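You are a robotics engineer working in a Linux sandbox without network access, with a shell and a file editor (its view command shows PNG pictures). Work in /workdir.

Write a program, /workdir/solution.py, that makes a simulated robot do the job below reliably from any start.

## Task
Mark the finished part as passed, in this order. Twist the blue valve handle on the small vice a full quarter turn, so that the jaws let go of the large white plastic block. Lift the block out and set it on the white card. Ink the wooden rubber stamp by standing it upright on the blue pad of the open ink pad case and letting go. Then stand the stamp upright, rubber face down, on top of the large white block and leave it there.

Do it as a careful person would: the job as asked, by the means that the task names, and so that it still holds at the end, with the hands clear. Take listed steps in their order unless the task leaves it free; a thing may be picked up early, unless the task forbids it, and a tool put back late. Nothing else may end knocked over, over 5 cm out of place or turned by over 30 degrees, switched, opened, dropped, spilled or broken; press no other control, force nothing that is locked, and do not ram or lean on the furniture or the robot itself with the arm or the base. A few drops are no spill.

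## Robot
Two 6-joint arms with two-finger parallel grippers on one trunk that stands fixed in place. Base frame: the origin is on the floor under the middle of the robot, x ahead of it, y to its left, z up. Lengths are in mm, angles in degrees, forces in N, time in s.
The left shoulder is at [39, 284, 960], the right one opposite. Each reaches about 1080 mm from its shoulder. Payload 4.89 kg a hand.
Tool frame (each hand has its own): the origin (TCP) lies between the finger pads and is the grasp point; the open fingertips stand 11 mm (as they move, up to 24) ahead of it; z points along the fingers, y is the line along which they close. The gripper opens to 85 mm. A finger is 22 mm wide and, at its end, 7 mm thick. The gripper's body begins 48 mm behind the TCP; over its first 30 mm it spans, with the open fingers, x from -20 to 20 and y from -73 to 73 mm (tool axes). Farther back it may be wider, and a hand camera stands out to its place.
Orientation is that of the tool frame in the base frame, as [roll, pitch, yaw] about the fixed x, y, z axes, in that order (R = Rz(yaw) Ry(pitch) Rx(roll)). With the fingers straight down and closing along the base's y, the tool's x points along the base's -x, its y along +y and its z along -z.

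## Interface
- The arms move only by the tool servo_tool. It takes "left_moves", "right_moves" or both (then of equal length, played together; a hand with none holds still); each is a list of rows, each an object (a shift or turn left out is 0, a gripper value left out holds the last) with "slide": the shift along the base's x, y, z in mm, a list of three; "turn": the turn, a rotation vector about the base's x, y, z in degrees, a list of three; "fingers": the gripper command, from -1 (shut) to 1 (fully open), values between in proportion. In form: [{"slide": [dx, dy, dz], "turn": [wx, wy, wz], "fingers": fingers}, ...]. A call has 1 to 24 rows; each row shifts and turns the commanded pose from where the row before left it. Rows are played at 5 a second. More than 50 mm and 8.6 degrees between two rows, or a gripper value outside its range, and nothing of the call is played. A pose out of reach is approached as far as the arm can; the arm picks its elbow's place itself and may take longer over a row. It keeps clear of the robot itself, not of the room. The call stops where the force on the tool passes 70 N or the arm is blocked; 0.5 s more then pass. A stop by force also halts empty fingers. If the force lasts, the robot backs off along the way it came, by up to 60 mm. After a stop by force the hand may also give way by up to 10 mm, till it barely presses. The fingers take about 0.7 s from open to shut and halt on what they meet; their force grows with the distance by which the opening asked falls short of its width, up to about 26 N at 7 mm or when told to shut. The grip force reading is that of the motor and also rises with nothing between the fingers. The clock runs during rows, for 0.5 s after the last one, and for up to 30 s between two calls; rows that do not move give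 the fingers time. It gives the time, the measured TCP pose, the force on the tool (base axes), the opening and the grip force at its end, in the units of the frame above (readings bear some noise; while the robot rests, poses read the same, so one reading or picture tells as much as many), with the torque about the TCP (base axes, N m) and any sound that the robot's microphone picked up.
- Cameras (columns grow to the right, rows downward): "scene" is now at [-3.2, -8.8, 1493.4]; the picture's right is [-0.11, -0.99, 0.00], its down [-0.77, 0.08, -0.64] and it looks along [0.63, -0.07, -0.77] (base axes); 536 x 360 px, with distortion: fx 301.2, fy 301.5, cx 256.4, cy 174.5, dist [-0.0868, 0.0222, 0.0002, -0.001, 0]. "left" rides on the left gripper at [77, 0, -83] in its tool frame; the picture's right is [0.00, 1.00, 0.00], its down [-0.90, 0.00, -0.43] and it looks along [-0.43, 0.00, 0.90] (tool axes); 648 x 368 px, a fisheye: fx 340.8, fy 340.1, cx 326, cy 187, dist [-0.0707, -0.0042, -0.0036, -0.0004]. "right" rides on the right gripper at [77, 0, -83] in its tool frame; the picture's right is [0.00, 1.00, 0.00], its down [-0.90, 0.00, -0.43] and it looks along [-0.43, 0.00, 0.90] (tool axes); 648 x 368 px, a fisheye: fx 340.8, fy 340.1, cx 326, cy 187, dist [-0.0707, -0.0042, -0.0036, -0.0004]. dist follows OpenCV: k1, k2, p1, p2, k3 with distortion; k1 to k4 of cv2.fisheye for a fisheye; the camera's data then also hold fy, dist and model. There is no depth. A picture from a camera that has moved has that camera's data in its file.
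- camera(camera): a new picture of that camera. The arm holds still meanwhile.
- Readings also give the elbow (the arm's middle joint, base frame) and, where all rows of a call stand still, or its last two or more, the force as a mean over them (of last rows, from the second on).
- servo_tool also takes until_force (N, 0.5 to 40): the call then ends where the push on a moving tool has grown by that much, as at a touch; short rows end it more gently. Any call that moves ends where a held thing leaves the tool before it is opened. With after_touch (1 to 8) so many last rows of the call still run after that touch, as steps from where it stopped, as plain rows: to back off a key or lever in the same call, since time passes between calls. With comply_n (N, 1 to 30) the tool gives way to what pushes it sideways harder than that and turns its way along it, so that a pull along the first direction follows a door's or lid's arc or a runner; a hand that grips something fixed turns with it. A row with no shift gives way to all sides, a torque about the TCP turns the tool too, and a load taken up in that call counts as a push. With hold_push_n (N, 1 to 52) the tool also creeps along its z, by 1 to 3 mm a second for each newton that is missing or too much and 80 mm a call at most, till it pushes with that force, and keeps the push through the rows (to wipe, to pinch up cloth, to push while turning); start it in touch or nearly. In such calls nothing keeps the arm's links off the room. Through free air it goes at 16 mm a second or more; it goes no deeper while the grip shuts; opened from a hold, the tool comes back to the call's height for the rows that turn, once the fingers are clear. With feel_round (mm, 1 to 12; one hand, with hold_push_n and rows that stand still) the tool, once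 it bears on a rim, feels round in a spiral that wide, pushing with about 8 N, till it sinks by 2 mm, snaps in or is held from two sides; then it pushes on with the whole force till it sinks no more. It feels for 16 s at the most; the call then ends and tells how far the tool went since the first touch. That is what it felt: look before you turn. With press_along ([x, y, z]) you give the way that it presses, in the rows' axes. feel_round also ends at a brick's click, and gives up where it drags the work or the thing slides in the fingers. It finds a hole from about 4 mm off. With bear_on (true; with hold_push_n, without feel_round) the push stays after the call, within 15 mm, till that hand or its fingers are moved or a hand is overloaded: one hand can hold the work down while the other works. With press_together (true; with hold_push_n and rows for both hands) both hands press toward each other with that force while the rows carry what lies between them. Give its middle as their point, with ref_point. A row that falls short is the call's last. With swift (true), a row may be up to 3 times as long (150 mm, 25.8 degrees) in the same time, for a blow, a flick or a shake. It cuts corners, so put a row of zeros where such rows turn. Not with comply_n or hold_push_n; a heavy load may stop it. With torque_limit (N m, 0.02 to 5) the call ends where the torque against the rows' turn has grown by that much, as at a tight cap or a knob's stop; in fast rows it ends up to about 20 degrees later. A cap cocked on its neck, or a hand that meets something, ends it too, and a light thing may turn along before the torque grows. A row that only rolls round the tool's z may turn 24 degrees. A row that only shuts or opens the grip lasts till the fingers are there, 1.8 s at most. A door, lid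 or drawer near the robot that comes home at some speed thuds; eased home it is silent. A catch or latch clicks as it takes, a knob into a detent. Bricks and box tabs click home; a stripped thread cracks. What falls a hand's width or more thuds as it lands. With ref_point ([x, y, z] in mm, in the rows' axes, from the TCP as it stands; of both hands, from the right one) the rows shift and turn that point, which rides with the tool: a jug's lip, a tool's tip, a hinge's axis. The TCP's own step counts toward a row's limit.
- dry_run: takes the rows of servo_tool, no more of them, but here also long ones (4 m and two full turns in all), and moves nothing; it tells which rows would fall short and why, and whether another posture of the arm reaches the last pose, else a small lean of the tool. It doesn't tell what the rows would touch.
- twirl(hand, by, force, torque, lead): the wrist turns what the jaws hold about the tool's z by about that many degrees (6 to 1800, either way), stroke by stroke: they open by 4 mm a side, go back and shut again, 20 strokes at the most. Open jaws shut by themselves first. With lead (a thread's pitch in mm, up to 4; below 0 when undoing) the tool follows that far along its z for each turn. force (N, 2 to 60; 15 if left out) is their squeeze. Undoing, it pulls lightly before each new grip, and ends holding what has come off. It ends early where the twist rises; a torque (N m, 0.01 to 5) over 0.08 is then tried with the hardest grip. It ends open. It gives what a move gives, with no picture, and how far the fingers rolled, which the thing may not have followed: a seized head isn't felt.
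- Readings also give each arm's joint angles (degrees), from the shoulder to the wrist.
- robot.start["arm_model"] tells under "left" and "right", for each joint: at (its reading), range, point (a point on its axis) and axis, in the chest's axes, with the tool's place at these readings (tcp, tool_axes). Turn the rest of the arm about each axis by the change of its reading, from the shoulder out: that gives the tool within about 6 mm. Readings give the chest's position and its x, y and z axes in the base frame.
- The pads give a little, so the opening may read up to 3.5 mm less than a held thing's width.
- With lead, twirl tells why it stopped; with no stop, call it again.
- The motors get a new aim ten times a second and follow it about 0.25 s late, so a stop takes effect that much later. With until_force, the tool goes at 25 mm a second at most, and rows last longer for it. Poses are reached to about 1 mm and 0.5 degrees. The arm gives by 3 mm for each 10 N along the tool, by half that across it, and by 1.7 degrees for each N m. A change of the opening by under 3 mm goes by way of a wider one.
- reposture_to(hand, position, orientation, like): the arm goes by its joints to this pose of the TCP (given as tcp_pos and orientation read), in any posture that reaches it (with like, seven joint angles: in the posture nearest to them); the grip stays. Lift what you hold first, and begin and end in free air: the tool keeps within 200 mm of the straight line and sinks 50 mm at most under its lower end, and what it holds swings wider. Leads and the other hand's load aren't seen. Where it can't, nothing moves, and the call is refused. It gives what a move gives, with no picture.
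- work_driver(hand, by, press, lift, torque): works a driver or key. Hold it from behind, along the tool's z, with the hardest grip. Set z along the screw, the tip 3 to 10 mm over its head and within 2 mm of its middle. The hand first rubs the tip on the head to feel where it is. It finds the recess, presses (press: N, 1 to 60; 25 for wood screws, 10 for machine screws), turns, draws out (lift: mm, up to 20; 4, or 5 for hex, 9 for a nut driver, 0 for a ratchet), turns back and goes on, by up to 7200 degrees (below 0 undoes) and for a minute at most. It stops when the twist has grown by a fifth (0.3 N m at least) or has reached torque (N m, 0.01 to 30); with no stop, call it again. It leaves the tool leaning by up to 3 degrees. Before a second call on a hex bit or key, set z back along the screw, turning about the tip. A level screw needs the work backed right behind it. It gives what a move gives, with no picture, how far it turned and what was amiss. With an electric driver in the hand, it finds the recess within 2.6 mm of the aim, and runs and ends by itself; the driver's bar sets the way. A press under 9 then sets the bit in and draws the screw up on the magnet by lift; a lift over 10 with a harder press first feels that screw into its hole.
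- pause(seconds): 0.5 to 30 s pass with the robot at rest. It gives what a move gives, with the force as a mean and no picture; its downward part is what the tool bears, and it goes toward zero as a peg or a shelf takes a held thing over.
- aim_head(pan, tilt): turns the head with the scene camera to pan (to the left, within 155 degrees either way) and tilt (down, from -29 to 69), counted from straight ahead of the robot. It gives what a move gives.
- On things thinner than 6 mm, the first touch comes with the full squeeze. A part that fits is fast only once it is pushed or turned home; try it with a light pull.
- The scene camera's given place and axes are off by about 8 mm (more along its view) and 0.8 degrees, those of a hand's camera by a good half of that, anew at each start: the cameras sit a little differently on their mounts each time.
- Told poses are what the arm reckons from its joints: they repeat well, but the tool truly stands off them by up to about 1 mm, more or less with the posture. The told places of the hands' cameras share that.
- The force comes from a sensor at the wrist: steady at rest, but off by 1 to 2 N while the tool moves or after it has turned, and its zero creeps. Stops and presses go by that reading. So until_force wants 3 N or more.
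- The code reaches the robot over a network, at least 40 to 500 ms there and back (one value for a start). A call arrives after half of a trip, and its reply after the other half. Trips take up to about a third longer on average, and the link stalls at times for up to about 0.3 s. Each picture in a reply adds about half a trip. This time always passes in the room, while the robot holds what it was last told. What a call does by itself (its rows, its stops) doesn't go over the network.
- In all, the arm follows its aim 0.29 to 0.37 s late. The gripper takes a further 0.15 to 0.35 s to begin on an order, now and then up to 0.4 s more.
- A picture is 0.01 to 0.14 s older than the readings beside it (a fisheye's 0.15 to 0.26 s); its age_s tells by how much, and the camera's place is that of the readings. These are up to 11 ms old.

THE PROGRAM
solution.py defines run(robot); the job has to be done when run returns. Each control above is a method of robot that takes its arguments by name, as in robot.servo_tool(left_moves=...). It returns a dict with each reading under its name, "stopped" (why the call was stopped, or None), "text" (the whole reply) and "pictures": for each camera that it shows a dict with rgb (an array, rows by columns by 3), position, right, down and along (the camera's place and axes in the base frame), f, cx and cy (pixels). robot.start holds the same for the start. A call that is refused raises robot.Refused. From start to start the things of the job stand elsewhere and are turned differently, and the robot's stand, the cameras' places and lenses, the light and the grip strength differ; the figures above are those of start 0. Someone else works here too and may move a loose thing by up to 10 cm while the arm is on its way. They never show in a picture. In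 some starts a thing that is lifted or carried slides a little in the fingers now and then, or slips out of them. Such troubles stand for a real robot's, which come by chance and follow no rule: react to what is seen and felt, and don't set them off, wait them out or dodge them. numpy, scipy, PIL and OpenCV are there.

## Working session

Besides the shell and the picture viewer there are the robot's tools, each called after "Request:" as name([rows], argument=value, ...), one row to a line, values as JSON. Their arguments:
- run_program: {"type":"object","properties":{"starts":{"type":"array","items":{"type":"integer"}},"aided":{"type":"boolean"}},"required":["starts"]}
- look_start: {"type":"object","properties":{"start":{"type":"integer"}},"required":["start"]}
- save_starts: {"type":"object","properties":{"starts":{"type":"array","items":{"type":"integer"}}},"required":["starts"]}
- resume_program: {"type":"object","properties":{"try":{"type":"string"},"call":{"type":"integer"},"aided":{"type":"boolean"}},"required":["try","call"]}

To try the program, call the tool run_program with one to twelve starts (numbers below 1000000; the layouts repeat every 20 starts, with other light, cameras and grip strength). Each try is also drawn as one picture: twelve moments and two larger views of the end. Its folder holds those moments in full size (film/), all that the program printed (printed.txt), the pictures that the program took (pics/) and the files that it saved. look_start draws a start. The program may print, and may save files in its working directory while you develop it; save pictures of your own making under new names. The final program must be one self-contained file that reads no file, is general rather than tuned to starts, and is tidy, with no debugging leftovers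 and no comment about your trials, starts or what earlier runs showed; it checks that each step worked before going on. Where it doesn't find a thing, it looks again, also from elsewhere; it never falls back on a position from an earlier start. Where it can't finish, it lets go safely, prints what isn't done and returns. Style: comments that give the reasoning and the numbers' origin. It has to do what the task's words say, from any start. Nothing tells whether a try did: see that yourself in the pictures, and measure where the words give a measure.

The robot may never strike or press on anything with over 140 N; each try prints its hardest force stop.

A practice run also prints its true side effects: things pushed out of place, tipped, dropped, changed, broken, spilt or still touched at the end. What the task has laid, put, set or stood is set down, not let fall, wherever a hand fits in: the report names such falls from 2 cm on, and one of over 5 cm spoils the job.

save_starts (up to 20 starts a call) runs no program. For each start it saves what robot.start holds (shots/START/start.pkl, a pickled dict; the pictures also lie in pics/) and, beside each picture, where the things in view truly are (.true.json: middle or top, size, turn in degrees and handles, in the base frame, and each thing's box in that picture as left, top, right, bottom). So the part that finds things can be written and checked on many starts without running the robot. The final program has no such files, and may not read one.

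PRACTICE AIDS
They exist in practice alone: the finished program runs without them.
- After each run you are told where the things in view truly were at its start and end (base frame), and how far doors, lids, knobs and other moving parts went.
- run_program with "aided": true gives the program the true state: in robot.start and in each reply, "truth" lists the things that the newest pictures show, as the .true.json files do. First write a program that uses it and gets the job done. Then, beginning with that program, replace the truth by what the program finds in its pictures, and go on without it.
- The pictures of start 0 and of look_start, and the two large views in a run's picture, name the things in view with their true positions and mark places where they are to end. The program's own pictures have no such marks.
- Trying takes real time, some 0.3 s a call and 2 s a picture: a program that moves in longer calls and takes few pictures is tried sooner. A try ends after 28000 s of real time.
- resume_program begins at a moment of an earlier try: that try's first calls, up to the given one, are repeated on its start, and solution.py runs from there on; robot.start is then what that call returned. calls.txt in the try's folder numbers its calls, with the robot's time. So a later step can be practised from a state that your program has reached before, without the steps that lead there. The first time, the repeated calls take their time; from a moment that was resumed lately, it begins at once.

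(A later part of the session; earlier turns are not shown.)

Request:
run_program(starts=[20006,21012,22018,23000,24001,25002,26003,27004,28005,29007])

```text
start 20006: the program ran to its end; ended at 221 s after 107 calls; force stops 0; side effects: none; picture: runs/013_start20006/film.png
truly, at the start (base frame, mm): vice valve middle [900.0, -195.0, 881.0], turned to 90.0 degrees (shut 0.0, open 90.0); large plastic block middle [850.0, -110.0, 862.0], turned -90.0 degrees; inspection card middle [720.0, -51.0, 830.0], turned 26.0 degrees; rubber stamp middle [656.0, 342.0, 869.0], turned -58.0 degrees; ink pad top [588.0, 172.0, 844.0], turned -4.0 degrees; ink pad middle [591.0, 208.0, 838.0], turned -4.0 degrees
truly, at the end (base frame, mm): vice valve middle [900.0, -195.0, 881.0], turned to -0.0 degrees (shut 0.0, open 90.0); large plastic block middle [720.0, -51.0, 850.0], turned -64.0 degrees; inspection card middle [720.0, -51.0, 830.0], turned 26.0 degrees; rubber stamp middle [721.0, -52.0, 909.0], turned -154.0 degrees; ink pad top [588.0, 172.0, 844.0], turned -4.0 degrees
truly, parts that move: vice valve turns from 0 (shut) to 90 (open) degrees: 90 at the start, -0 to 90 on the way, -0 at the end; vice jaw slides from 0 (shut) to 40 (open) mm: 16.4 at the start, -0 to 16.4 on the way, -0 at the end; reset key slides from 0 (shut) to 4 (open) mm: -0 at the start, -0 to -0 on the way, -0 at the end; index key slides from 0 (shut) to 4 (open) mm: -0 at the start, -0 to -0 on the way, -0 at the end; main switch turns from 0 (shut) to 90 (open) degrees: 0 at the start, 0 to 0 on the way, 0 at the end; emergency stop slides from 0 (shut) to 8 (open) mm: 0 at the start, 0 to 0 on the way, 0 at the end; indexing table turns from 0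 (shut) to 36000 (open) degrees: 0 at the start, 0 to 0 on the way, 0 at the end; scan key slides from 0 (shut) to 4 (open) mm: -0 at the start, -0 to -0 on the way, -0 at the end
Done.

start 21012: the program ran to its end; ended at 214 s after 105 calls; force stops 0; side effects: none; picture: runs/013_start21012/film.png
truly, at the start (base frame, mm): vice valve middle [850.0, -195.0, 881.0], turned to 90.0 degrees (shut 0.0, open 90.0); large plastic block middle [800.0, -110.0, 862.0], turned -90.0 degrees; inspection card middle [564.0, -94.0, 830.0], turned -175.0 degrees; rubber stamp middle [507.0, 218.0, 869.0], turned 159.0 degrees; ink pad top [664.0, 70.0, 844.0], turned 97.0 degrees; ink pad middle [628.0, 65.0, 838.0], turned 97.0 degrees
truly, at the end (base frame, mm): vice valve middle [850.0, -195.0, 881.0], turned to -0.0 degrees (shut 0.0, open 90.0); large plastic block middle [564.0, -94.0, 850.0], turned -84.0 degrees; inspection card middle [564.0, -94.0, 830.0], turned -175.0 degrees; rubber stamp middle [565.0, -94.0, 909.0], turned 96.0 degrees; ink pad top [664.0, 70.0, 844.0], turned 97.0 degrees
truly, parts that move: vice valve turns from 0 (shut) to 90 (open) degrees: 90 at the start, -0 to 90 on the way, -0 at the end; vice jaw slides from 0 (shut) to 40 (open) mm: 16.4 at the start, -0 to 16.4 on the way, -0 at the end; reset key slides from 0 (shut) to 4 (open) mm: -0 at the start, -0 to -0 on the way, -0 at the end; main switch turns from 0 (shut) to 90 (open) degrees: 0 at the start, 0 to 0 on the way, 0 at the end; emergency stop slides from 0 (shut) to 8 (open) mm: 0 at the start, 0 to 0 on the way, 0 at the end; indexing table turns from 0 (shut) to 36000 (open) degrees: 0 at the start, 0 to 0 on the way, 0 at the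 end; index key slides from 0 (shut) to 4 (open) mm: -0 at the start, -0 to -0 on the way, -0 at the end; scan key slides from 0 (shut) to 4 (open) mm: -0 at the start, -0 to -0 on the way, -0 at the end
Done.

start 22018: the program ran to its end; ended at 214 s after 106 calls; force stops 0; side effects: none; picture: runs/013_start22018/film.png
truly, at the start (base frame, mm): vice valve middle [850.0, -195.0, 881.0], turned to 90.0 degrees (shut 0.0, open 90.0); large plastic block middle [800.0, -110.0, 862.0], turned -90.0 degrees; inspection card middle [565.0, -110.0, 830.0], turned -99.0 degrees; rubber stamp middle [667.0, 227.0, 869.0], turned 71.0 degrees; ink pad top [531.0, 228.0, 844.0], turned -159.0 degrees; ink pad middle [544.0, 194.0, 838.0], turned -159.0 degrees
truly, at the end (base frame, mm): vice valve middle [850.0, -195.0, 881.0], turned to -0.0 degrees (shut 0.0, open 90.0); large plastic block middle [567.0, -111.0, 850.0], turned -99.0 degrees; inspection card middle [565.0, -110.0, 830.0], turned -99.0 degrees; rubber stamp middle [566.0, -112.0, 909.0], turned 81.0 degrees; ink pad top [531.0, 228.0, 844.0], turned -159.0 degrees
truly, parts that move: vice valve turns from 0 (shut) to 90 (open) degrees: 90 at the start, -0 to 90 on the way, -0 at the end; vice jaw slides from 0 (shut) to 40 (open) mm: 16.4 at the start, -0 to 16.4 on the way, -0 at the end; main switch turns from 0 (shut) to 90 (open) degrees: 0 at the start, 0 to 0 on the way, 0 at the end; emergency stop slides from 0 (shut) to 8 (open) mm: 0 at the start, 0 to 0 on the way, 0 at the end; indexing table turns from 0 (shut) to 36000 (open) degrees: 0 at the start, 0 to 0 on the way, 0 at the end; reset key slides from 0 (shut) to 4 (open) mm: -0 at the start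, -0 to -0 on the way, -0 at the end; index key slides from 0 (shut) to 4 (open) mm: -0 at the start, -0 to -0 on the way, -0 at the end; scan key slides from 0 (shut) to 4 (open) mm: -0 at the start, -0 to -0 on the way, -0 at the end
Done.

start 23000: the program ran to its end; ended at 196 s after 106 calls; force stops 0; side effects: none; picture: runs/013_start23000/film.png
truly, at the start (base frame, mm): vice valve middle [850.0, -195.0, 881.0], turned to 90.0 degrees (shut 0.0, open 90.0); large plastic block middle [800.0, -110.0, 862.0], turned -90.0 degrees; inspection card middle [627.0, -154.0, 830.0], turned 98.0 degrees; rubber stamp middle [474.0, 158.0, 869.0], turned 101.0 degrees; ink pad top [683.0, 124.0, 844.0], turned 26.0 degrees; ink pad middle [667.0, 156.0, 838.0], turned 26.0 degrees; brass cube middle [768.0, 374.0, 850.0], turned -90.0 degrees
truly, at the end (base frame, mm): vice valve middle [850.0, -195.0, 881.0], turned to -0.0 degrees (shut 0.0, open 90.0); large plastic block middle [627.0, -156.0, 850.0], turned -83.0 degrees; inspection card middle [627.0, -154.0, 830.0], turned 98.0 degrees; rubber stamp middle [627.0, -156.0, 909.0], turned 98.0 degrees; ink pad top [683.0, 124.0, 844.0], turned 26.0 degrees
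truly, parts that move: vice valve turns from 0 (shut) to 90 (open) degrees: 90 at the start, -0 to 90 on the way, -0 at the end; vice jaw slides from 0 (shut) to 40 (open) mm: 16.4 at the start, -0 to 16.4 on the way, -0 at the end; reset key slides from 0 (shut) to 4 (open) mm: -0 at the start, -0 to -0 on the way, -0 at the end; index key slides from 0 (shut) to 4 (open) mm: -0 at the start, -0 to -0 on the way, -0 at the end; scan key slides from 0 (shut) to 4 (open) mm: -0 at the start, -0 to -0 on the way, -0 at the end; main switch turns from 0 (shut) to 90 (open) degrees: 0 at the start, 0 to 0 on the way, 0 at the end; emergency stop slides from 0 (shut) to 8 (open) mm: 0 at the start, 0 to 0 on the way, 0 at the end; indexing table turns from 0 (shut) to 36000 (open) degrees: 0 at the start, 0 to 0 on the way, 0 at the end
Done.

start 24001: the program ran to its end; ended at 224 s after 107 calls; force stops 0; side effects: none; picture: runs/013_start24001/film.png
truly, at the start (base frame, mm): vice valve middle [850.0, -245.0, 881.0], turned to 90.0 degrees (shut 0.0, open 90.0); large plastic block middle [800.0, -160.0, 862.0], turned -90.0 degrees; inspection card middle [580.0, -221.0, 830.0], turned 87.0 degrees; rubber stamp middle [531.0, 428.0, 869.0], turned -48.0 degrees; ink pad top [615.0, 180.0, 844.0], turned 138.0 degrees; ink pad middle [591.0, 153.0, 838.0], turned 138.0 degrees; vice jaw middle [800.0, -188.0, 852.0], slid to 16.4 (shut 0.0, open 40.0)
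truly, at the end (base frame, mm): vice valve middle [850.0, -245.0, 881.0], turned to 0.0 degrees (shut 0.0, open 90.0); large plastic block middle [581.0, -221.0, 850.0], turned -93.0 degrees; inspection card middle [580.0, -221.0, 830.0], turned 87.0 degrees; rubber stamp middle [581.0, -223.0, 909.0], turned -93.0 degrees; ink pad top [615.0, 180.0, 844.0], turned 138.0 degrees
truly, parts that move: vice valve turns from 0 (shut) to 90 (open) degrees: 90 at the start, -0 to 90 on the way, 0 at the end; vice jaw slides from 0 (shut) to 40 (open) mm: 16.4 at the start, -0 to 16.4 on the way, -0 at the end; reset key slides from 0 (shut) to 4 (open) mm: -0 at the start, -0 to -0 on the way, -0 at the end; index key slides from 0 (shut) to 4 (open) mm: -0 at the start, -0 to -0 on the way, -0 at the end; scan key slides from 0 (shut) to 4 (open) mm: -0 at the start, -0 to -0 on the way, -0 at the end; main switch turns from 0 (shut) to 90 (open) degrees: 0 at the start, 0 to 0 on the way, 0 at the end; indexing table turns from 0 (shut) to 36000 (open) degrees: 0 at the start, 0 to 0 on the way, 0 at the end; emergency stop slides from 0 (shut) to 8 (open) mm: 0 at the start, 0 to 0 on the way, 0 at the end
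Done.

start 25002: the program ran to its end; ended at 196 s after 101 calls; force stops 0; side effects: none; picture: runs/013_start25002/film.png
truly, at the start (base frame, mm): vice valve middle [800.0, -195.0, 881.0], turned to 90.0 degrees (shut 0.0, open 90.0); large plastic block middle [750.0, -110.0, 862.0], turned -90.0 degrees; inspection card middle [549.0, -180.0, 830.0], turned -74.0 degrees; rubber stamp middle [532.0, 166.0, 869.0], turned 80.0 degrees; ink pad top [559.0, 29.0, 844.0], turned -165.0 degrees; ink pad middle [568.0, -6.0, 838.0], turned -165.0 degrees; vice jaw middle [750.0, -138.0, 852.0], slid to 16.4 (shut 0.0, open 40.0); indexing table middle [890.0, 150.0, 874.0], turned to 0.0 degrees (shut 0.0, open 36000.0)
truly, at the end (base frame, mm): vice valve middle [800.0, -195.0, 881.0], turned to 0.0 degrees (shut 0.0, open 90.0); large plastic block middle [550.0, -180.0, 850.0], turned -74.0 degrees; inspection card middle [549.0, -180.0, 830.0], turned -74.0 degrees; rubber stamp middle [550.0, -180.0, 909.0], turned 12.0 degrees; ink pad top [559.0, 29.0, 844.0], turned -165.0 degrees
truly, parts that move: vice valve turns from 0 (shut) to 90 (open) degrees: 90 at the start, -0 to 90 on the way, 0 at the end; vice jaw slides from 0 (shut) to 40 (open) mm: 16.4 at the start, -0 to 16.4 on the way, -0 at the end; indexing table turns from 0 (shut) to 36000 (open) degrees: 0 at the start, 0 to 0 on the way, 0 at the end; reset key slides from 0 (shut) to 4 (open) mm: -0 at the start, -0 to -0 on the way, -0 at the end; index key slides from 0 (shut) to 4 (open) mm: -0 at the start, -0 to -0 on the way, -0 at the end; scan key slides from 0 (shut) to 4 (open) mm: -0 at the start, -0 to -0 on the way, -0 at the end; emergency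 stop slides from 0 (shut) to 8 (open) mm: 0 at the start, 0 to 0 on the way, 0 at the end; main switch turns from 0 (shut) to 90 (open) degrees: 0 at the start, 0 to 0 on the way, 0 at the end
Done.

start 26003: the program ran to its end; ended at 209 s after 106 calls; force stops 0; side effects: none; picture: runs/013_start26003/film.png
truly, at the start (base frame, mm): vice valve middle [850.0, -145.0, 881.0], turned to 90.0 degrees (shut 0.0, open 90.0); large plastic block middle [800.0, -60.0, 862.0], turned -90.0 degrees; inspection card middle [574.0, -170.0, 830.0], turned 54.0 degrees; rubber stamp middle [530.0, 438.0, 869.0], turned 60.0 degrees; ink pad top [552.0, 314.0, 844.0], turned -173.0 degrees; ink pad middle [556.0, 278.0, 838.0], turned -173.0 degrees; brass cube middle [768.0, 507.0, 850.0], turned -90.0 degrees; steel cube middle [768.0, 591.0, 850.0], turned -90.0 degrees; black sample tray middle [810.0, 549.0, 835.0], turned -90.0 degrees
truly, at the end (base frame, mm): vice valve middle [850.0, -145.0, 881.0], turned to 0.0 degrees (shut 0.0, open 90.0); large plastic block middle [576.0, -170.0, 850.0], turned -36.0 degrees; inspection card middle [574.0, -170.0, 830.0], turned 54.0 degrees; rubber stamp middle [577.0, -170.0, 909.0], turned 53.0 degrees; ink pad top [552.0, 314.0, 844.0], turned -173.0 degrees; ink pad middle [556.0, 278.0, 838.0], turned -173.0 degrees
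truly, parts that move: vice valve turns from 0 (shut) to 90 (open) degrees: 90 at the start, 0 to 90 on the way, 0 at the end; vice jaw slides from 0 (shut) to 40 (open) mm: 16.4 at the start, -0 to 16.4 on the way, -0 at the end; index key slides from 0 (shut) to 4 (open) mm: -0 at the start, -0 to -0 on the way, -0 at the end; emergency stop slides from 0 (shut) to 8 (open) mm: 0 at the start, 0 to 0 on the way, 0 at the end; main switch turns from 0 (shut) to 90 (open) degrees: 0 at the start, 0 to 0 on the way, 0 at the end; indexing table turns from 0 (shut) to 36000 (open) degrees: 0 at the start, 0 to 0 on the way, 0 at the end; scan key slides from 0 (shut) to 4 (open) mm: -0 at the start, -0 to -0 on the way, -0 at the end; reset key slides from 0 (shut) to 4 (open) mm: -0 at the start, -0 to -0 on the way, -0 at the end
Done.

start 27004: the program ran to its end; ended at 189 s after 102 calls; force stops 0; side effects: none; picture: runs/013_start27004/film.png
truly, at the start (base frame, mm): vice valve middle [800.0, -245.0, 881.0], turned to 90.0 degrees (shut 0.0, open 90.0); large plastic block middle [750.0, -160.0, 862.0], turned -90.0 degrees; inspection card middle [544.0, -252.0, 830.0], turned 84.0 degrees; rubber stamp middle [648.0, 311.0, 869.0], turned -31.0 degrees; ink pad top [588.0, 71.0, 844.0], turned -91.0 degrees; ink pad middle [624.0, 70.0, 838.0], turned -91.0 degrees
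truly, at the end (base frame, mm): vice valve middle [800.0, -245.0, 881.0], turned to 0.0 degrees (shut 0.0, open 90.0); large plastic block middle [544.0, -252.0, 850.0], turned -96.0 degrees; inspection card middle [544.0, -252.0, 830.0], turned 85.0 degrees; rubber stamp middle [543.0, -251.0, 909.0], turned -95.0 degrees; ink pad top [588.0, 71.0, 844.0], turned -91.0 degrees; steel cube middle [718.0, 473.0, 850.0], turned -90.0 degrees; brass cube middle [718.0, 389.0, 850.0], turned -90.0 degrees
truly, parts that move: vice valve turns from 0 (shut) to 90 (open) degrees: 90 at the start, -0 to 90 on the way, 0 at the end; vice jaw slides from 0 (shut) to 40 (open) mm: 16.4 at the start, -0 to 16.4 on the way, -0 at the end; reset key slides from 0 (shut) to 4 (open) mm: -0 at the start, -0 to -0 on the way, -0 at the end; index key slides from 0 (shut) to 4 (open) mm: -0 at the start, -0 to -0 on the way, -0 at the end; emergency stop slides from 0 (shut) to 8 (open) mm: 0 at the start, 0 to 0 on the way, 0 at the end; main switch turns from 0 (shut) to 90 (open) degrees: 0 at the start, 0 to 0 on the way, 0 at the end; indexing table turns from 0 (shut) to 36000 (open) degrees: 0 at the start, 0 to 0 on the way, 0 at the end; scan key slides from 0 (shut) to 4 (open) mm: -0 at the start, -0 to -0 on the way, -0 at the end
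Done.

start 28005: the program ran to its end; ended at 222 s after 105 calls; force stops 0; side effects: none; picture: runs/013_start28005/film.png
truly, at the start (base frame, mm): vice valve middle [850.0, -195.0, 881.0], turned to 90.0 degrees (shut 0.0, open 90.0); large plastic block middle [800.0, -110.0, 862.0], turned -90.0 degrees; inspection card middle [532.0, -188.0, 830.0], turned -159.0 degrees; rubber stamp middle [607.0, 271.0, 869.0], turned 17.0 degrees; ink pad top [692.0, -6.0, 844.0], turned 30.0 degrees; vice jaw middle [800.0, -138.0, 852.0], slid to 16.4 (shut 0.0, open 40.0); ink pad middle [674.0, 25.0, 838.0], turned 30.0 degrees
truly, at the end (base frame, mm): vice valve middle [850.0, -195.0, 881.0], turned to 0.0 degrees (shut 0.0, open 90.0); large plastic block middle [532.0, -188.0, 850.0], turned -70.0 degrees; inspection card middle [532.0, -188.0, 830.0], turned -159.0 degrees; rubber stamp middle [532.0, -188.0, 909.0], turned 20.0 degrees; ink pad top [692.0, -6.0, 844.0], turned 30.0 degrees
truly, parts that move: vice valve turns from 0 (shut) to 90 (open) degrees: 90 at the start, -0 to 90 on the way, 0 at the end; vice jaw slides from 0 (shut) to 40 (open) mm: 16.4 at the start, -0 to 16.4 on the way, -0 at the end; reset key slides from 0 (shut) to 4 (open) mm: -0 at the start, -0 to -0 on the way, -0 at the end; index key slides from 0 (shut) to 4 (open) mm: -0 at the start, -0 to -0 on the way, -0 at the end; scan key slides from 0 (shut) to 4 (open) mm: -0 at the start, -0 to -0 on the way, -0 at the end; main switch turns from 0 (shut) to 90 (open) degrees: 0 at the start, 0 to 0 on the way, 0 at the end; emergency stop slides from 0 (shut) to 8 (open) mm: 0 at the start, 0 to 0 on the way, 0 at the end; indexing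 table turns from 0 (shut) to 36000 (open) degrees: 0 at the start, 0 to 0 on the way, 0 at the end
Done.

start 29007: the program ran to its end; ended at 218 s after 118 calls; force stops 0; side effects: none; picture: runs/013_start29007/film.png
truly, at the start (base frame, mm): vice valve middle [800.0, -195.0, 881.0], turned to 90.0 degrees (shut 0.0, open 90.0); large plastic block middle [750.0, -110.0, 862.0], turned -90.0 degrees; inspection card middle [541.0, -39.0, 830.0], turned 176.0 degrees; rubber stamp middle [562.0, 248.0, 869.0], turned -65.0 degrees; ink pad top [603.0, 83.0, 844.0], turned -59.0 degrees; vice jaw middle [750.0, -138.0, 852.0], slid to 16.4 (shut 0.0, open 40.0)
truly, at the end (base frame, mm): vice valve middle [800.0, -195.0, 881.0], turned to 0.0 degrees (shut 0.0, open 90.0); large plastic block middle [541.0, -39.0, 850.0], turned -95.0 degrees; inspection card middle [541.0, -39.0, 830.0], turned 176.0 degrees; rubber stamp middle [541.0, -40.0, 909.0], turned -95.0 degrees; ink pad top [603.0, 83.0, 844.0], turned -59.0 degrees; steel cube middle [671.0, 402.0, 850.0], turned -90.0 degrees; brass cube middle [671.0, 318.0, 850.0], turned -90.0 degrees
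truly, parts that move: vice valve turns from 0 (shut) to 90 (open) degrees: 90 at the start, -0 to 90 on the way, 0 at the end; vice jaw slides from 0 (shut) to 40 (open) mm: 16.4 at the start, -0 to 16.4 on the way, -0 at the end; reset key slides from 0 (shut) to 4 (open) mm: -0 at the start, -0 to -0 on the way, -0 at the end; index key slides from 0 (shut) to 4 (open) mm: -0 at the start, -0 to -0 on the way, -0 at the end; scan key slides from 0 (shut) to 4 (open) mm: -0 at the start, -0 to -0 on the way, -0 at the end; emergency stop slides from 0 (shut) to 8 (open) mm: 0 at the start, 0 to 0 on the way, 0 at the end; main switch turns from 0 (shut) to 90 (open) degrees: 0 at the start, 0 to 0 on the way, 0 at the end; indexing table turns from 0 (shut) to 36000 (open) degrees: 0 at the start, 0 to 0 on the way, 0 at the end
Trouble: the stamp slipped.
Done.
```

Request:
run_program(starts=[30008,31009,32010,33011,34013,35014,36015,37016,38017,39019])

```text
start 30008: the program ran to its end; ended at 221 s after 109 calls; force stops 0; side effects: none; picture: runs/014_start30008/film.png
truly, at the start (base frame, mm): vice valve middle [900.0, -145.0, 881.0], turned to 90.0 degrees (shut 0.0, open 90.0); large plastic block middle [850.0, -60.0, 862.0], turned -90.0 degrees; inspection card middle [712.0, -100.0, 830.0], turned 82.0 degrees; rubber stamp middle [590.0, 280.0, 869.0], turned -174.0 degrees; ink pad top [735.0, 61.0, 844.0], turned -26.0 degrees
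truly, at the end (base frame, mm): vice valve middle [900.0, -145.0, 881.0], turned to -0.0 degrees (shut 0.0, open 90.0); large plastic block middle [713.0, -101.0, 850.0], turned -98.0 degrees; inspection card middle [712.0, -100.0, 830.0], turned 82.0 degrees; rubber stamp middle [715.0, -102.0, 909.0], turned -97.0 degrees; ink pad top [735.0, 61.0, 844.0], turned -26.0 degrees
truly, parts that move: vice valve turns from 0 (shut) to 90 (open) degrees: 90 at the start, -0 to 90 on the way, -0 at the end; vice jaw slides from 0 (shut) to 40 (open) mm: 16.4 at the start, -0 to 16.4 on the way, -0 at the end; indexing table turns from 0 (shut) to 36000 (open) degrees: 0 at the start, 0 to 0 on the way, 0 at the end; reset key slides from 0 (shut) to 4 (open) mm: -0 at the start, -0 to -0 on the way, -0 at the end; index key slides from 0 (shut) to 4 (open) mm: -0 at the start, -0 to -0 on the way, -0 at the end; blocks drawer slides from 0 (shut) to 380 (open) mm: 0 at the start, 0 to 0 on the way, 0 at the end; scan key slides from 0 (shut) to 4 (open) mm: -0 at the start, -0 to -0 on the way, -0 at the end; main switch turns from 0 (shut) to 90 (open) degrees: 0 at the start, 0 to 0 on the way, 0 at the end
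Done.

start 31009: the program ran to its end; ended at 234 s after 109 calls; force stops 0; side effects: none; picture: runs/014_start31009/film.png
truly, at the start (base frame, mm): vice valve middle [850.0, -195.0, 881.0], turned to 90.0 degrees (shut 0.0, open 90.0); large plastic block middle [800.0, -110.0, 862.0], turned -90.0 degrees; inspection card middle [626.0, -140.0, 830.0], turned -122.0 degrees; rubber stamp middle [567.0, 487.0, 869.0], turned -111.0 degrees; ink pad top [696.0, 309.0, 844.0], turned 36.0 degrees
truly, at the end (base frame, mm): vice valve middle [850.0, -195.0, 881.0], turned to -0.0 degrees (shut 0.0, open 90.0); large plastic block middle [626.0, -140.0, 850.0], turned -32.0 degrees; inspection card middle [626.0, -140.0, 830.0], turned -122.0 degrees; rubber stamp middle [625.0, -141.0, 909.0], turned -122.0 degrees; ink pad top [696.0, 309.0, 844.0], turned 36.0 degrees; ink pad middle [675.0, 339.0, 838.0], turned 36.0 degrees
truly, parts that move: vice valve turns from 0 (shut) to 90 (open) degrees: 90 at the start, -0 to 90 on the way, -0 at the end; vice jaw slides from 0 (shut) to 40 (open) mm: 16.4 at the start, -0 to 16.4 on the way, -0 at the end; reset key slides from 0 (shut) to 4 (open) mm: -0 at the start, -0 to -0 on the way, -0 at the end; index key slides from 0 (shut) to 4 (open) mm: -0 at the start, -0 to -0 on the way, -0 at the end; scan key slides from 0 (shut) to 4 (open) mm: -0 at the start, -0 to -0 on the way, -0 at the end; main switch turns from 0 (shut) to 90 (open) degrees: 0 at the start, 0 to 0 on the way, 0 at the end; emergency stop slides from 0 (shut) to 8 (open) mm: 0 at the start, 0 to 0 on the way, 0 at the end; indexing table turns from 0 (shut) to 36000 (open) degrees: 0 at the start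, 0 to 0 on the way, 0 at the end
Done.

start 32010: the program ran to its end; ended at 228 s after 107 calls; force stops 0; side effects: none; picture: runs/014_start32010/film.png
truly, at the start (base frame, mm): vice valve middle [850.0, -195.0, 881.0], turned to 90.0 degrees (shut 0.0, open 90.0); large plastic block middle [800.0, -110.0, 862.0], turned -90.0 degrees; inspection card middle [543.0, 130.0, 830.0], turned 68.0 degrees; rubber stamp middle [531.0, 430.0, 869.0], turned 70.0 degrees; ink pad top [630.0, 262.0, 844.0], turned 8.0 degrees
truly, at the end (base frame, mm): vice valve middle [850.0, -195.0, 881.0], turned to 0.0 degrees (shut 0.0, open 90.0); large plastic block middle [543.0, 130.0, 850.0], turned -22.0 degrees; inspection card middle [543.0, 130.0, 830.0], turned 68.0 degrees; rubber stamp middle [543.0, 130.0, 909.0], turned 67.0 degrees; ink pad top [630.0, 262.0, 844.0], turned 8.0 degrees; ink pad middle [625.0, 298.0, 838.0], turned 8.0 degrees
truly, parts that move: vice valve turns from 0 (shut) to 90 (open) degrees: 90 at the start, 0 to 90 on the way, 0 at the end; vice jaw slides from 0 (shut) to 40 (open) mm: 16.4 at the start, -0 to 16.4 on the way, -0 at the end; reset key slides from 0 (shut) to 4 (open) mm: -0 at the start, -0 to -0 on the way, -0 at the end; main switch turns from 0 (shut) to 90 (open) degrees: 0 at the start, 0 to 0 on the way, 0 at the end; emergency stop slides from 0 (shut) to 8 (open) mm: 0 at the start, 0 to 0 on the way, 0 at the end; indexing table turns from 0 (shut) to 36000 (open) degrees: 0 at the start, 0 to 0 on the way, 0 at the end; index key slides from 0 (shut) to 4 (open) mm: -0 at the start, -0 to -0 on the way, -0 at the end; scan key slides from 0 (shut) to 4 (open) mm: -0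 at the start, -0 to -0 on the way, -0 at the end
Done.

start 33011: the program ran to its end; ended at 317 s after 170 calls; force stops 0; side effects: none; picture: runs/014_start33011/film.png
truly, at the start (base frame, mm): vice valve middle [800.0, -145.0, 881.0], turned to 90.0 degrees (shut 0.0, open 90.0); large plastic block middle [750.0, -60.0, 862.0], turned -90.0 degrees; inspection card middle [484.0, 21.0, 830.0], turned 82.0 degrees; rubber stamp middle [488.0, 187.0, 869.0], turned 105.0 degrees; ink pad top [628.0, 146.0, 844.0], turned -176.0 degrees; ink pad middle [631.0, 110.0, 838.0], turned -176.0 degrees
truly, at the end (base frame, mm): vice valve middle [800.0, -145.0, 881.0], turned to -0.0 degrees (shut 0.0, open 90.0); large plastic block middle [485.0, 21.0, 850.0], turned 172.0 degrees; inspection card middle [484.0, 21.0, 830.0], turned 82.0 degrees; rubber stamp middle [485.0, 20.0, 909.0], turned 86.0 degrees; ink pad top [628.0, 146.0, 844.0], turned -176.0 degrees
truly, parts that move: vice valve turns from 0 (shut) to 90 (open) degrees: 90 at the start, -0 to 90 on the way, -0 at the end; vice jaw slides from 0 (shut) to 40 (open) mm: 16.4 at the start, -0 to 16.4 on the way, -0 at the end; index key slides from 0 (shut) to 4 (open) mm: -0 at the start, -0 to -0 on the way, -0 at the end; scan key slides from 0 (shut) to 4 (open) mm: -0 at the start, -0 to -0 on the way, -0 at the end; reset key slides from 0 (shut) to 4 (open) mm: -0 at the start, -0 to -0 on the way, -0 at the end; main switch turns from 0 (shut) to 90 (open) degrees: 0 at the start, 0 to 0 on the way, 0 at the end; indexing table turns from 0 (shut) to 36000 (open) degrees: 0 at the start, 0 to 0 on the way, 0 at the end; blocks drawer slides from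 0 (shut) to 380 (open) mm: 0 at the start, 0 to 0 on the way, 0 at the end
Trouble: the block slipped.
Trouble: the block slipped.
Trouble: the stamp slipped.
Done.

start 34013: the program ran to its end; ended at 194 s after 104 calls; force stops 0; side effects: none; picture: runs/014_start34013/film.png
truly, at the start (base frame, mm): vice valve middle [800.0, -195.0, 881.0], turned to 90.0 degrees (shut 0.0, open 90.0); large plastic block middle [750.0, -110.0, 862.0], turned -90.0 degrees; inspection card middle [619.0, -171.0, 830.0], turned -28.0 degrees; rubber stamp middle [575.0, 209.0, 869.0], turned 84.0 degrees; ink pad top [532.0, 26.0, 844.0], turned 66.0 degrees; ink pad middle [499.0, 41.0, 838.0], turned 66.0 degrees
truly, at the end (base frame, mm): vice valve middle [800.0, -195.0, 881.0], turned to -0.0 degrees (shut 0.0, open 90.0); large plastic block middle [619.0, -173.0, 850.0], turned -118.0 degrees; inspection card middle [619.0, -171.0, 830.0], turned -28.0 degrees; rubber stamp middle [620.0, -175.0, 909.0], turned 61.0 degrees; ink pad top [532.0, 26.0, 844.0], turned 66.0 degrees
truly, parts that move: vice valve turns from 0 (shut) to 90 (open) degrees: 90 at the start, -0 to 90 on the way, -0 at the end; vice jaw slides from 0 (shut) to 40 (open) mm: 16.4 at the start, -0 to 16.4 on the way, -0 at the end; reset key slides from 0 (shut) to 4 (open) mm: -0 at the start, -0 to -0 on the way, -0 at the end; index key slides from 0 (shut) to 4 (open) mm: -0 at the start, -0 to -0 on the way, -0 at the end; scan key slides from 0 (shut) to 4 (open) mm: -0 at the start, -0 to -0 on the way, -0 at the end; emergency stop slides from 0 (shut) to 8 (open) mm: 0 at the start, 0 to 0 on the way, 0 at the end; main switch turns from 0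 (shut) to 90 (open) degrees: 0 at the start, 0 to 0 on the way, 0 at the end; indexing table turns from 0 (shut) to 36000 (open) degrees: 0 at the start, 0 to 0 on the way, 0 at the end
Done.

start 35014: the program ran to its end; ended at 232 s after 108 calls; force stops 0; side effects: none; picture: runs/014_start35014/film.png
truly, at the start (base frame, mm): vice valve middle [850.0, -145.0, 881.0], turned to 90.0 degrees (shut 0.0, open 90.0); large plastic block middle [800.0, -60.0, 862.0], turned -90.0 degrees; inspection card middle [638.0, -87.0, 830.0], turned -165.0 degrees; rubber stamp middle [638.0, 267.0, 869.0], turned 66.0 degrees; ink pad top [670.0, 93.0, 844.0], turned 168.0 degrees; ink pad middle [662.0, 58.0, 838.0], turned 168.0 degrees; brass cube middle [768.0, 319.0, 850.0], turned -90.0 degrees; vice jaw middle [800.0, -88.0, 852.0], slid to 16.4 (shut 0.0, open 40.0)
truly, at the end (base frame, mm): vice valve middle [850.0, -145.0, 881.0], turned to 0.0 degrees (shut 0.0, open 90.0); large plastic block middle [639.0, -87.0, 850.0], turned -75.0 degrees; inspection card middle [638.0, -87.0, 830.0], turned -165.0 degrees; rubber stamp middle [640.0, -87.0, 909.0], turned 103.0 degrees; ink pad top [670.0, 93.0, 844.0], turned 168.0 degrees
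truly, parts that move: vice valve turns from 0 (shut) to 90 (open) degrees: 90 at the start, -0 to 90 on the way, 0 at the end; vice jaw slides from 0 (shut) to 40 (open) mm: 16.4 at the start, -0 to 16.4 on the way, -0 at the end; index key slides from 0 (shut) to 4 (open) mm: -0 at the start, -0 to -0 on the way, -0 at the end; reset key slides from 0 (shut) to 4 (open) mm: -0 at the start, -0 to -0 on the way, -0 at the end; emergency stop slides from 0 (shut) to 8 (open) mm: 0 at the start, 0 to 0 on the way, 0 at the end; main switch turns from 0 (shut) to 90 (open) degrees: 0 at the start, 0 to 0 on the way, 0 at the end; indexing table turns from 0 (shut) to 36000 (open) degrees: 0 at the start, 0 to 0 on the way, 0 at the end; scan key slides from 0 (shut) to 4 (open) mm: -0 at the start, -0 to -0 on the way, -0 at the end
Done.

start 36015: the program ran to its end; ended at 208 s after 105 calls; force stops 0; side effects: none; picture: runs/014_start36015/film.png
truly, at the start (base frame, mm): vice valve middle [900.0, -245.0, 881.0], turned to 90.0 degrees (shut 0.0, open 90.0); large plastic block middle [850.0, -160.0, 862.0], turned -90.0 degrees; inspection card middle [581.0, 3.0, 830.0], turned 164.0 degrees; rubber stamp middle [609.0, 432.0, 869.0], turned -126.0 degrees; ink pad top [555.0, 263.0, 844.0], turned 174.0 degrees; ink pad middle [551.0, 227.0, 838.0], turned 174.0 degrees
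truly, at the end (base frame, mm): vice valve middle [900.0, -245.0, 881.0], turned to 0.0 degrees (shut 0.0, open 90.0); large plastic block middle [582.0, 0.0, 850.0], turned -106.0 degrees; inspection card middle [581.0, 3.0, 830.0], turned 164.0 degrees; rubber stamp middle [582.0, -1.0, 909.0], turned -106.0 degrees; ink pad top [555.0, 263.0, 844.0], turned 174.0 degrees; ink pad middle [551.0, 227.0, 838.0], turned 174.0 degrees
truly, parts that move: vice valve turns from 0 (shut) to 90 (open) degrees: 90 at the start, -0 to 90 on the way, 0 at the end; vice jaw slides from 0 (shut) to 40 (open) mm: 16.4 at the start, -0 to 16.4 on the way, -0 at the end; reset key slides from 0 (shut) to 4 (open) mm: -0 at the start, -0 to -0 on the way, -0 at the end; index key slides from 0 (shut) to 4 (open) mm: -0 at the start, -0 to -0 on the way, -0 at the end; scan key slides from 0 (shut) to 4 (open) mm: -0 at the start, -0 to -0 on the way, -0 at the end; indexing table turns from 0 (shut) to 36000 (open) degrees: 0 at the start, 0 to 0 on the way, 0 at the end; main switch turns from 0 (shut) to 90 (open) degrees: 0 at the start, 0 to 0 on the way, 0 at the end; emergency stop slides from 0 (shut) to 8 (open) mm: 0 at the start, 0 to 0 on the way, 0 at the end
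Done.

start 37016: the program ran to its end; ended at 217 s after 106 calls; force stops 0; side effects: none; picture: runs/014_start37016/film.png
truly, at the start (base frame, mm): vice valve middle [850.0, -195.0, 881.0], turned to 90.0 degrees (shut 0.0, open 90.0); large plastic block middle [799.0, -110.0, 862.0], turned -90.0 degrees; inspection card middle [591.0, -123.0, 830.0], turned 25.0 degrees; rubber stamp middle [670.0, 328.0, 869.0], turned -139.0 degrees; ink pad top [530.0, 73.0, 844.0], turned -19.0 degrees; ink pad middle [542.0, 107.0, 838.0], turned -19.0 degrees; vice jaw middle [800.0, -138.0, 852.0], slid to 16.4 (shut 0.0, open 40.0)
truly, at the end (base frame, mm): vice valve middle [850.0, -195.0, 881.0], turned to 0.0 degrees (shut 0.0, open 90.0); large plastic block middle [592.0, -123.0, 850.0], turned -65.0 degrees; inspection card middle [591.0, -123.0, 830.0], turned 25.0 degrees; rubber stamp middle [593.0, -123.0, 909.0], turned -156.0 degrees; ink pad top [530.0, 73.0, 844.0], turned -19.0 degrees
truly, parts that move: vice valve turns from 0 (shut) to 90 (open) degrees: 90 at the start, -0 to 90 on the way, 0 at the end; vice jaw slides from 0 (shut) to 40 (open) mm: 16.4 at the start, -0 to 16.4 on the way, -0 at the end; reset key slides from 0 (shut) to 4 (open) mm: -0 at the start, -0 to -0 on the way, -0 at the end; index key slides from 0 (shut) to 4 (open) mm: -0 at the start, -0 to -0 on the way, -0 at the end; scan key slides from 0 (shut) to 4 (open) mm: -0 at the start, -0 to -0 on the way, -0 at the end; main switch turns from 0 (shut) to 90 (open) degrees: 0 at the start, 0 to 0 on the way, 0 at the end; emergency stop slides from 0 (shut) to 8 (open) mm: 0 at the start, 0 to 0 on the way, 0 at the end; indexing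 table turns from 0 (shut) to 36000 (open) degrees: 0 at the start, 0 to 0 on the way, 0 at the end
Done.

start 38017: the program ran to its end; ended at 210 s after 106 calls; force stops 0; side effects: none; picture: runs/014_start38017/film.png
truly, at the start (base frame, mm): vice valve middle [850.0, -145.0, 881.0], turned to 90.0 degrees (shut 0.0, open 90.0); large plastic block middle [800.0, -60.0, 862.0], turned -90.0 degrees; inspection card middle [637.0, -156.0, 830.0], turned -117.0 degrees; rubber stamp middle [690.0, 202.0, 869.0], turned 104.0 degrees; ink pad top [598.0, 52.0, 844.0], turned 132.0 degrees; ink pad middle [571.0, 28.0, 838.0], turned 132.0 degrees; brass cube middle [804.0, 368.0, 850.0], turned -90.0 degrees
truly, at the end (base frame, mm): vice valve middle [850.0, -145.0, 881.0], turned to -0.0 degrees (shut 0.0, open 90.0); large plastic block middle [636.0, -156.0, 850.0], turned -118.0 degrees; inspection card middle [637.0, -156.0, 830.0], turned -117.0 degrees; rubber stamp middle [636.0, -156.0, 909.0], turned 63.0 degrees; ink pad top [598.0, 52.0, 844.0], turned 132.0 degrees
truly, parts that move: vice valve turns from 0 (shut) to 90 (open) degrees: 90 at the start, -0 to 90 on the way, -0 at the end; vice jaw slides from 0 (shut) to 40 (open) mm: 16.4 at the start, -0 to 16.4 on the way, -0 at the end; reset key slides from 0 (shut) to 4 (open) mm: -0 at the start, -0 to -0 on the way, -0 at the end; emergency stop slides from 0 (shut) to 8 (open) mm: 0 at the start, 0 to 0 on the way, 0 at the end; main switch turns from 0 (shut) to 90 (open) degrees: 0 at the start, 0 to 0 on the way, 0 at the end; indexing table turns from 0 (shut) to 36000 (open) degrees: 0 at the start, 0 to 0 on the way, 0 at the end; index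 key slides from 0 (shut) to 4 (open) mm: -0 at the start, -0 to -0 on the way, -0 at the end; scan key slides from 0 (shut) to 4 (open) mm: -0 at the start, -0 to -0 on the way, -0 at the end
Done.

start 39019: the program ran to its end; ended at 228 s after 108 calls; force stops 0; side effects: none; picture: runs/014_start39019/film.png
truly, at the start (base frame, mm): vice valve middle [900.0, -195.0, 881.0], turned to 90.0 degrees (shut 0.0, open 90.0); large plastic block middle [850.0, -110.0, 862.0], turned -90.0 degrees; inspection card middle [654.0, -194.0, 830.0], turned -112.0 degrees; rubber stamp middle [624.0, 234.0, 869.0], turned -30.0 degrees; ink pad top [582.0, 36.0, 844.0], turned -32.0 degrees; ink pad middle [601.0, 67.0, 838.0], turned -32.0 degrees
truly, at the end (base frame, mm): vice valve middle [900.0, -195.0, 881.0], turned to 0.0 degrees (shut 0.0, open 90.0); large plastic block middle [654.0, -196.0, 850.0], turned -112.0 degrees; inspection card middle [654.0, -194.0, 830.0], turned -112.0 degrees; rubber stamp middle [655.0, -198.0, 909.0], turned -112.0 degrees; ink pad top [582.0, 36.0, 844.0], turned -32.0 degrees
truly, parts that move: vice valve turns from 0 (shut) to 90 (open) degrees: 90 at the start, -0 to 90 on the way, 0 at the end; vice jaw slides from 0 (shut) to 40 (open) mm: 16.4 at the start, -0 to 16.4 on the way, -0 at the end; reset key slides from 0 (shut) to 4 (open) mm: -0 at the start, -0 to -0 on the way, -0 at the end; main switch turns from 0 (shut) to 90 (open) degrees: 0 at the start, 0 to 0 on the way, 0 at the end; emergency stop slides from 0 (shut) to 8 (open) mm: 0 at the start, 0 to 0 on the way, 0 at the end; indexing table turns from 0 (shut) to 36000 (open) degrees: 0 at the start, 0 to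 0 on the way, 0 at the end; index key slides from 0 (shut) to 4 (open) mm: -0 at the start, -0 to -0 on the way, -0 at the end; scan key slides from 0 (shut) to 4 (open) mm: -0 at the start, -0 to -0 on the way, -0 at the end
Done.
```

```bash
cd /workdir && (python dev/proof.py 013 & python dev/proof.py 014; wait); python - <<'E'
import glob,cv2,numpy as np
a=np.vstack([cv2.imread('dev/proof_%s.png'%n) for n in('013','014')]); cv2.imwrite('dev/proof_final.png',cv2.resize(a,None,fx=.75,fy=.75,interpolation=cv2.INTER_AREA))
ims=[]
for d in ('013_start29007','014_start33011'):
    d='runs/'+d
    calls=[l.split() for l in open(d+'/calls.txt') if l[0].isdigit()]
    fs=[f for f in sorted(glob.glob(d+'/pics/*.png')) if '/000' not in f]
    cams=[c for c in calls if c[-1]=='camera']
    for p in [c for c in calls if c[-1]=='pause']:
        k=next(i for i,c in enumerate(cams) if int(c[0])>int(p[0]))
        for f in fs[k-1:k+2]:
            im=cv2.resize(cv2.imread(f),(400,227)); cv2.putText(im,f[9:],(2,14),0,.5,(0,0,255),1); ims.append(im)
cv2.imwrite('dev/m4.png',np.vstack([np.hstack(ims[i:i+3]) for i in range(0,len(ims),3)]))
E
cmp solution.py runs/013_start20006/solution.py && cmp solution.py runs/014_start39019/solution.py && echo "solution.py is the tested file"; tail -22 solution.py
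```

```text
solution.py is the tested file
        self.stand_stamp(self.block, goals())


def run(robot):
    job = Job(robot)
    steps = [job.open_vice, job.move_block, job.ink_stamp, job.stamp_block]
    done, patience = 0, 24
    while done < len(steps) and patience > 0:
        try:
            job.find_dropped()
            steps[done]()
            done += 1
        except (Trouble, robot.Refused) as trouble:
            print(f"Trouble: {trouble}.")
            patience -= 1 if isinstance(trouble, Slip) else 2      # a slip comes by chance, the rest may stay
            done = steps.index(getattr(trouble, "redo", None) or steps[done])
            with suppress(Trouble, robot.Refused):
                job.arm.put_back()
                job.arm.withdraw()
    with suppress(Trouble, robot.Refused):
        job.travel(job.arm, job.arm.rest)
    print("Not done: " + "; ".join(step.__doc__ for step in steps[done:]) if steps[done:] else "Done.")
```

View /workdir/dev/proof_final.png

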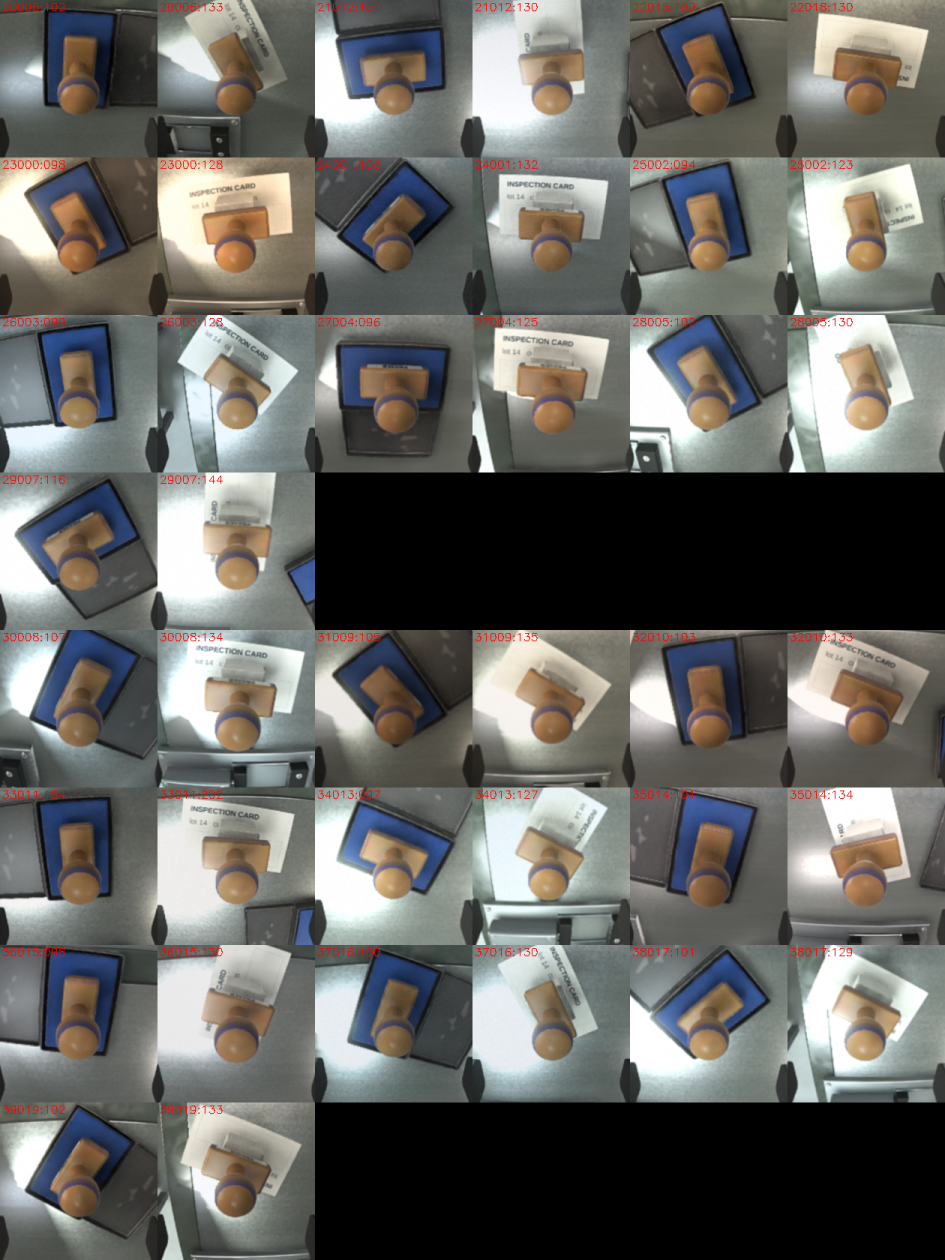

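View /workdir/dev/m4.png

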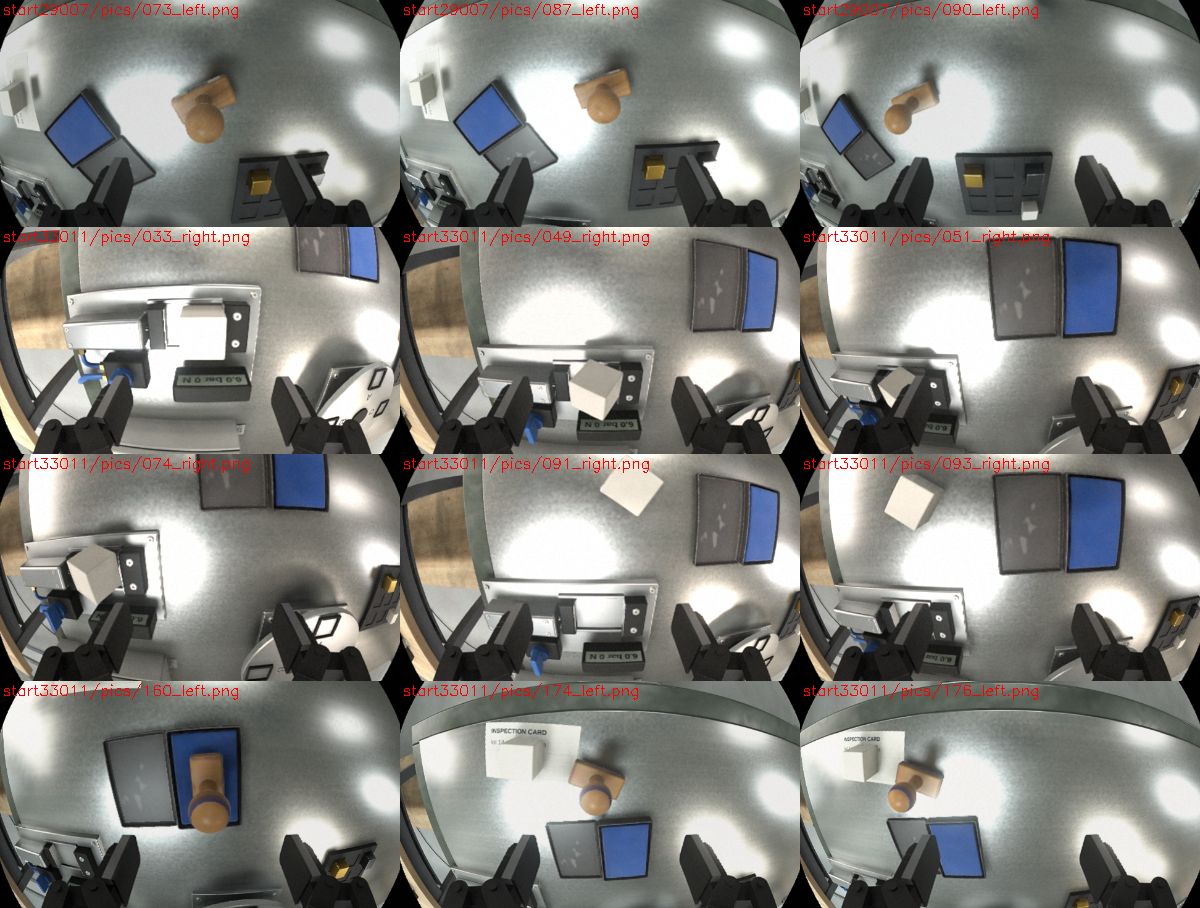

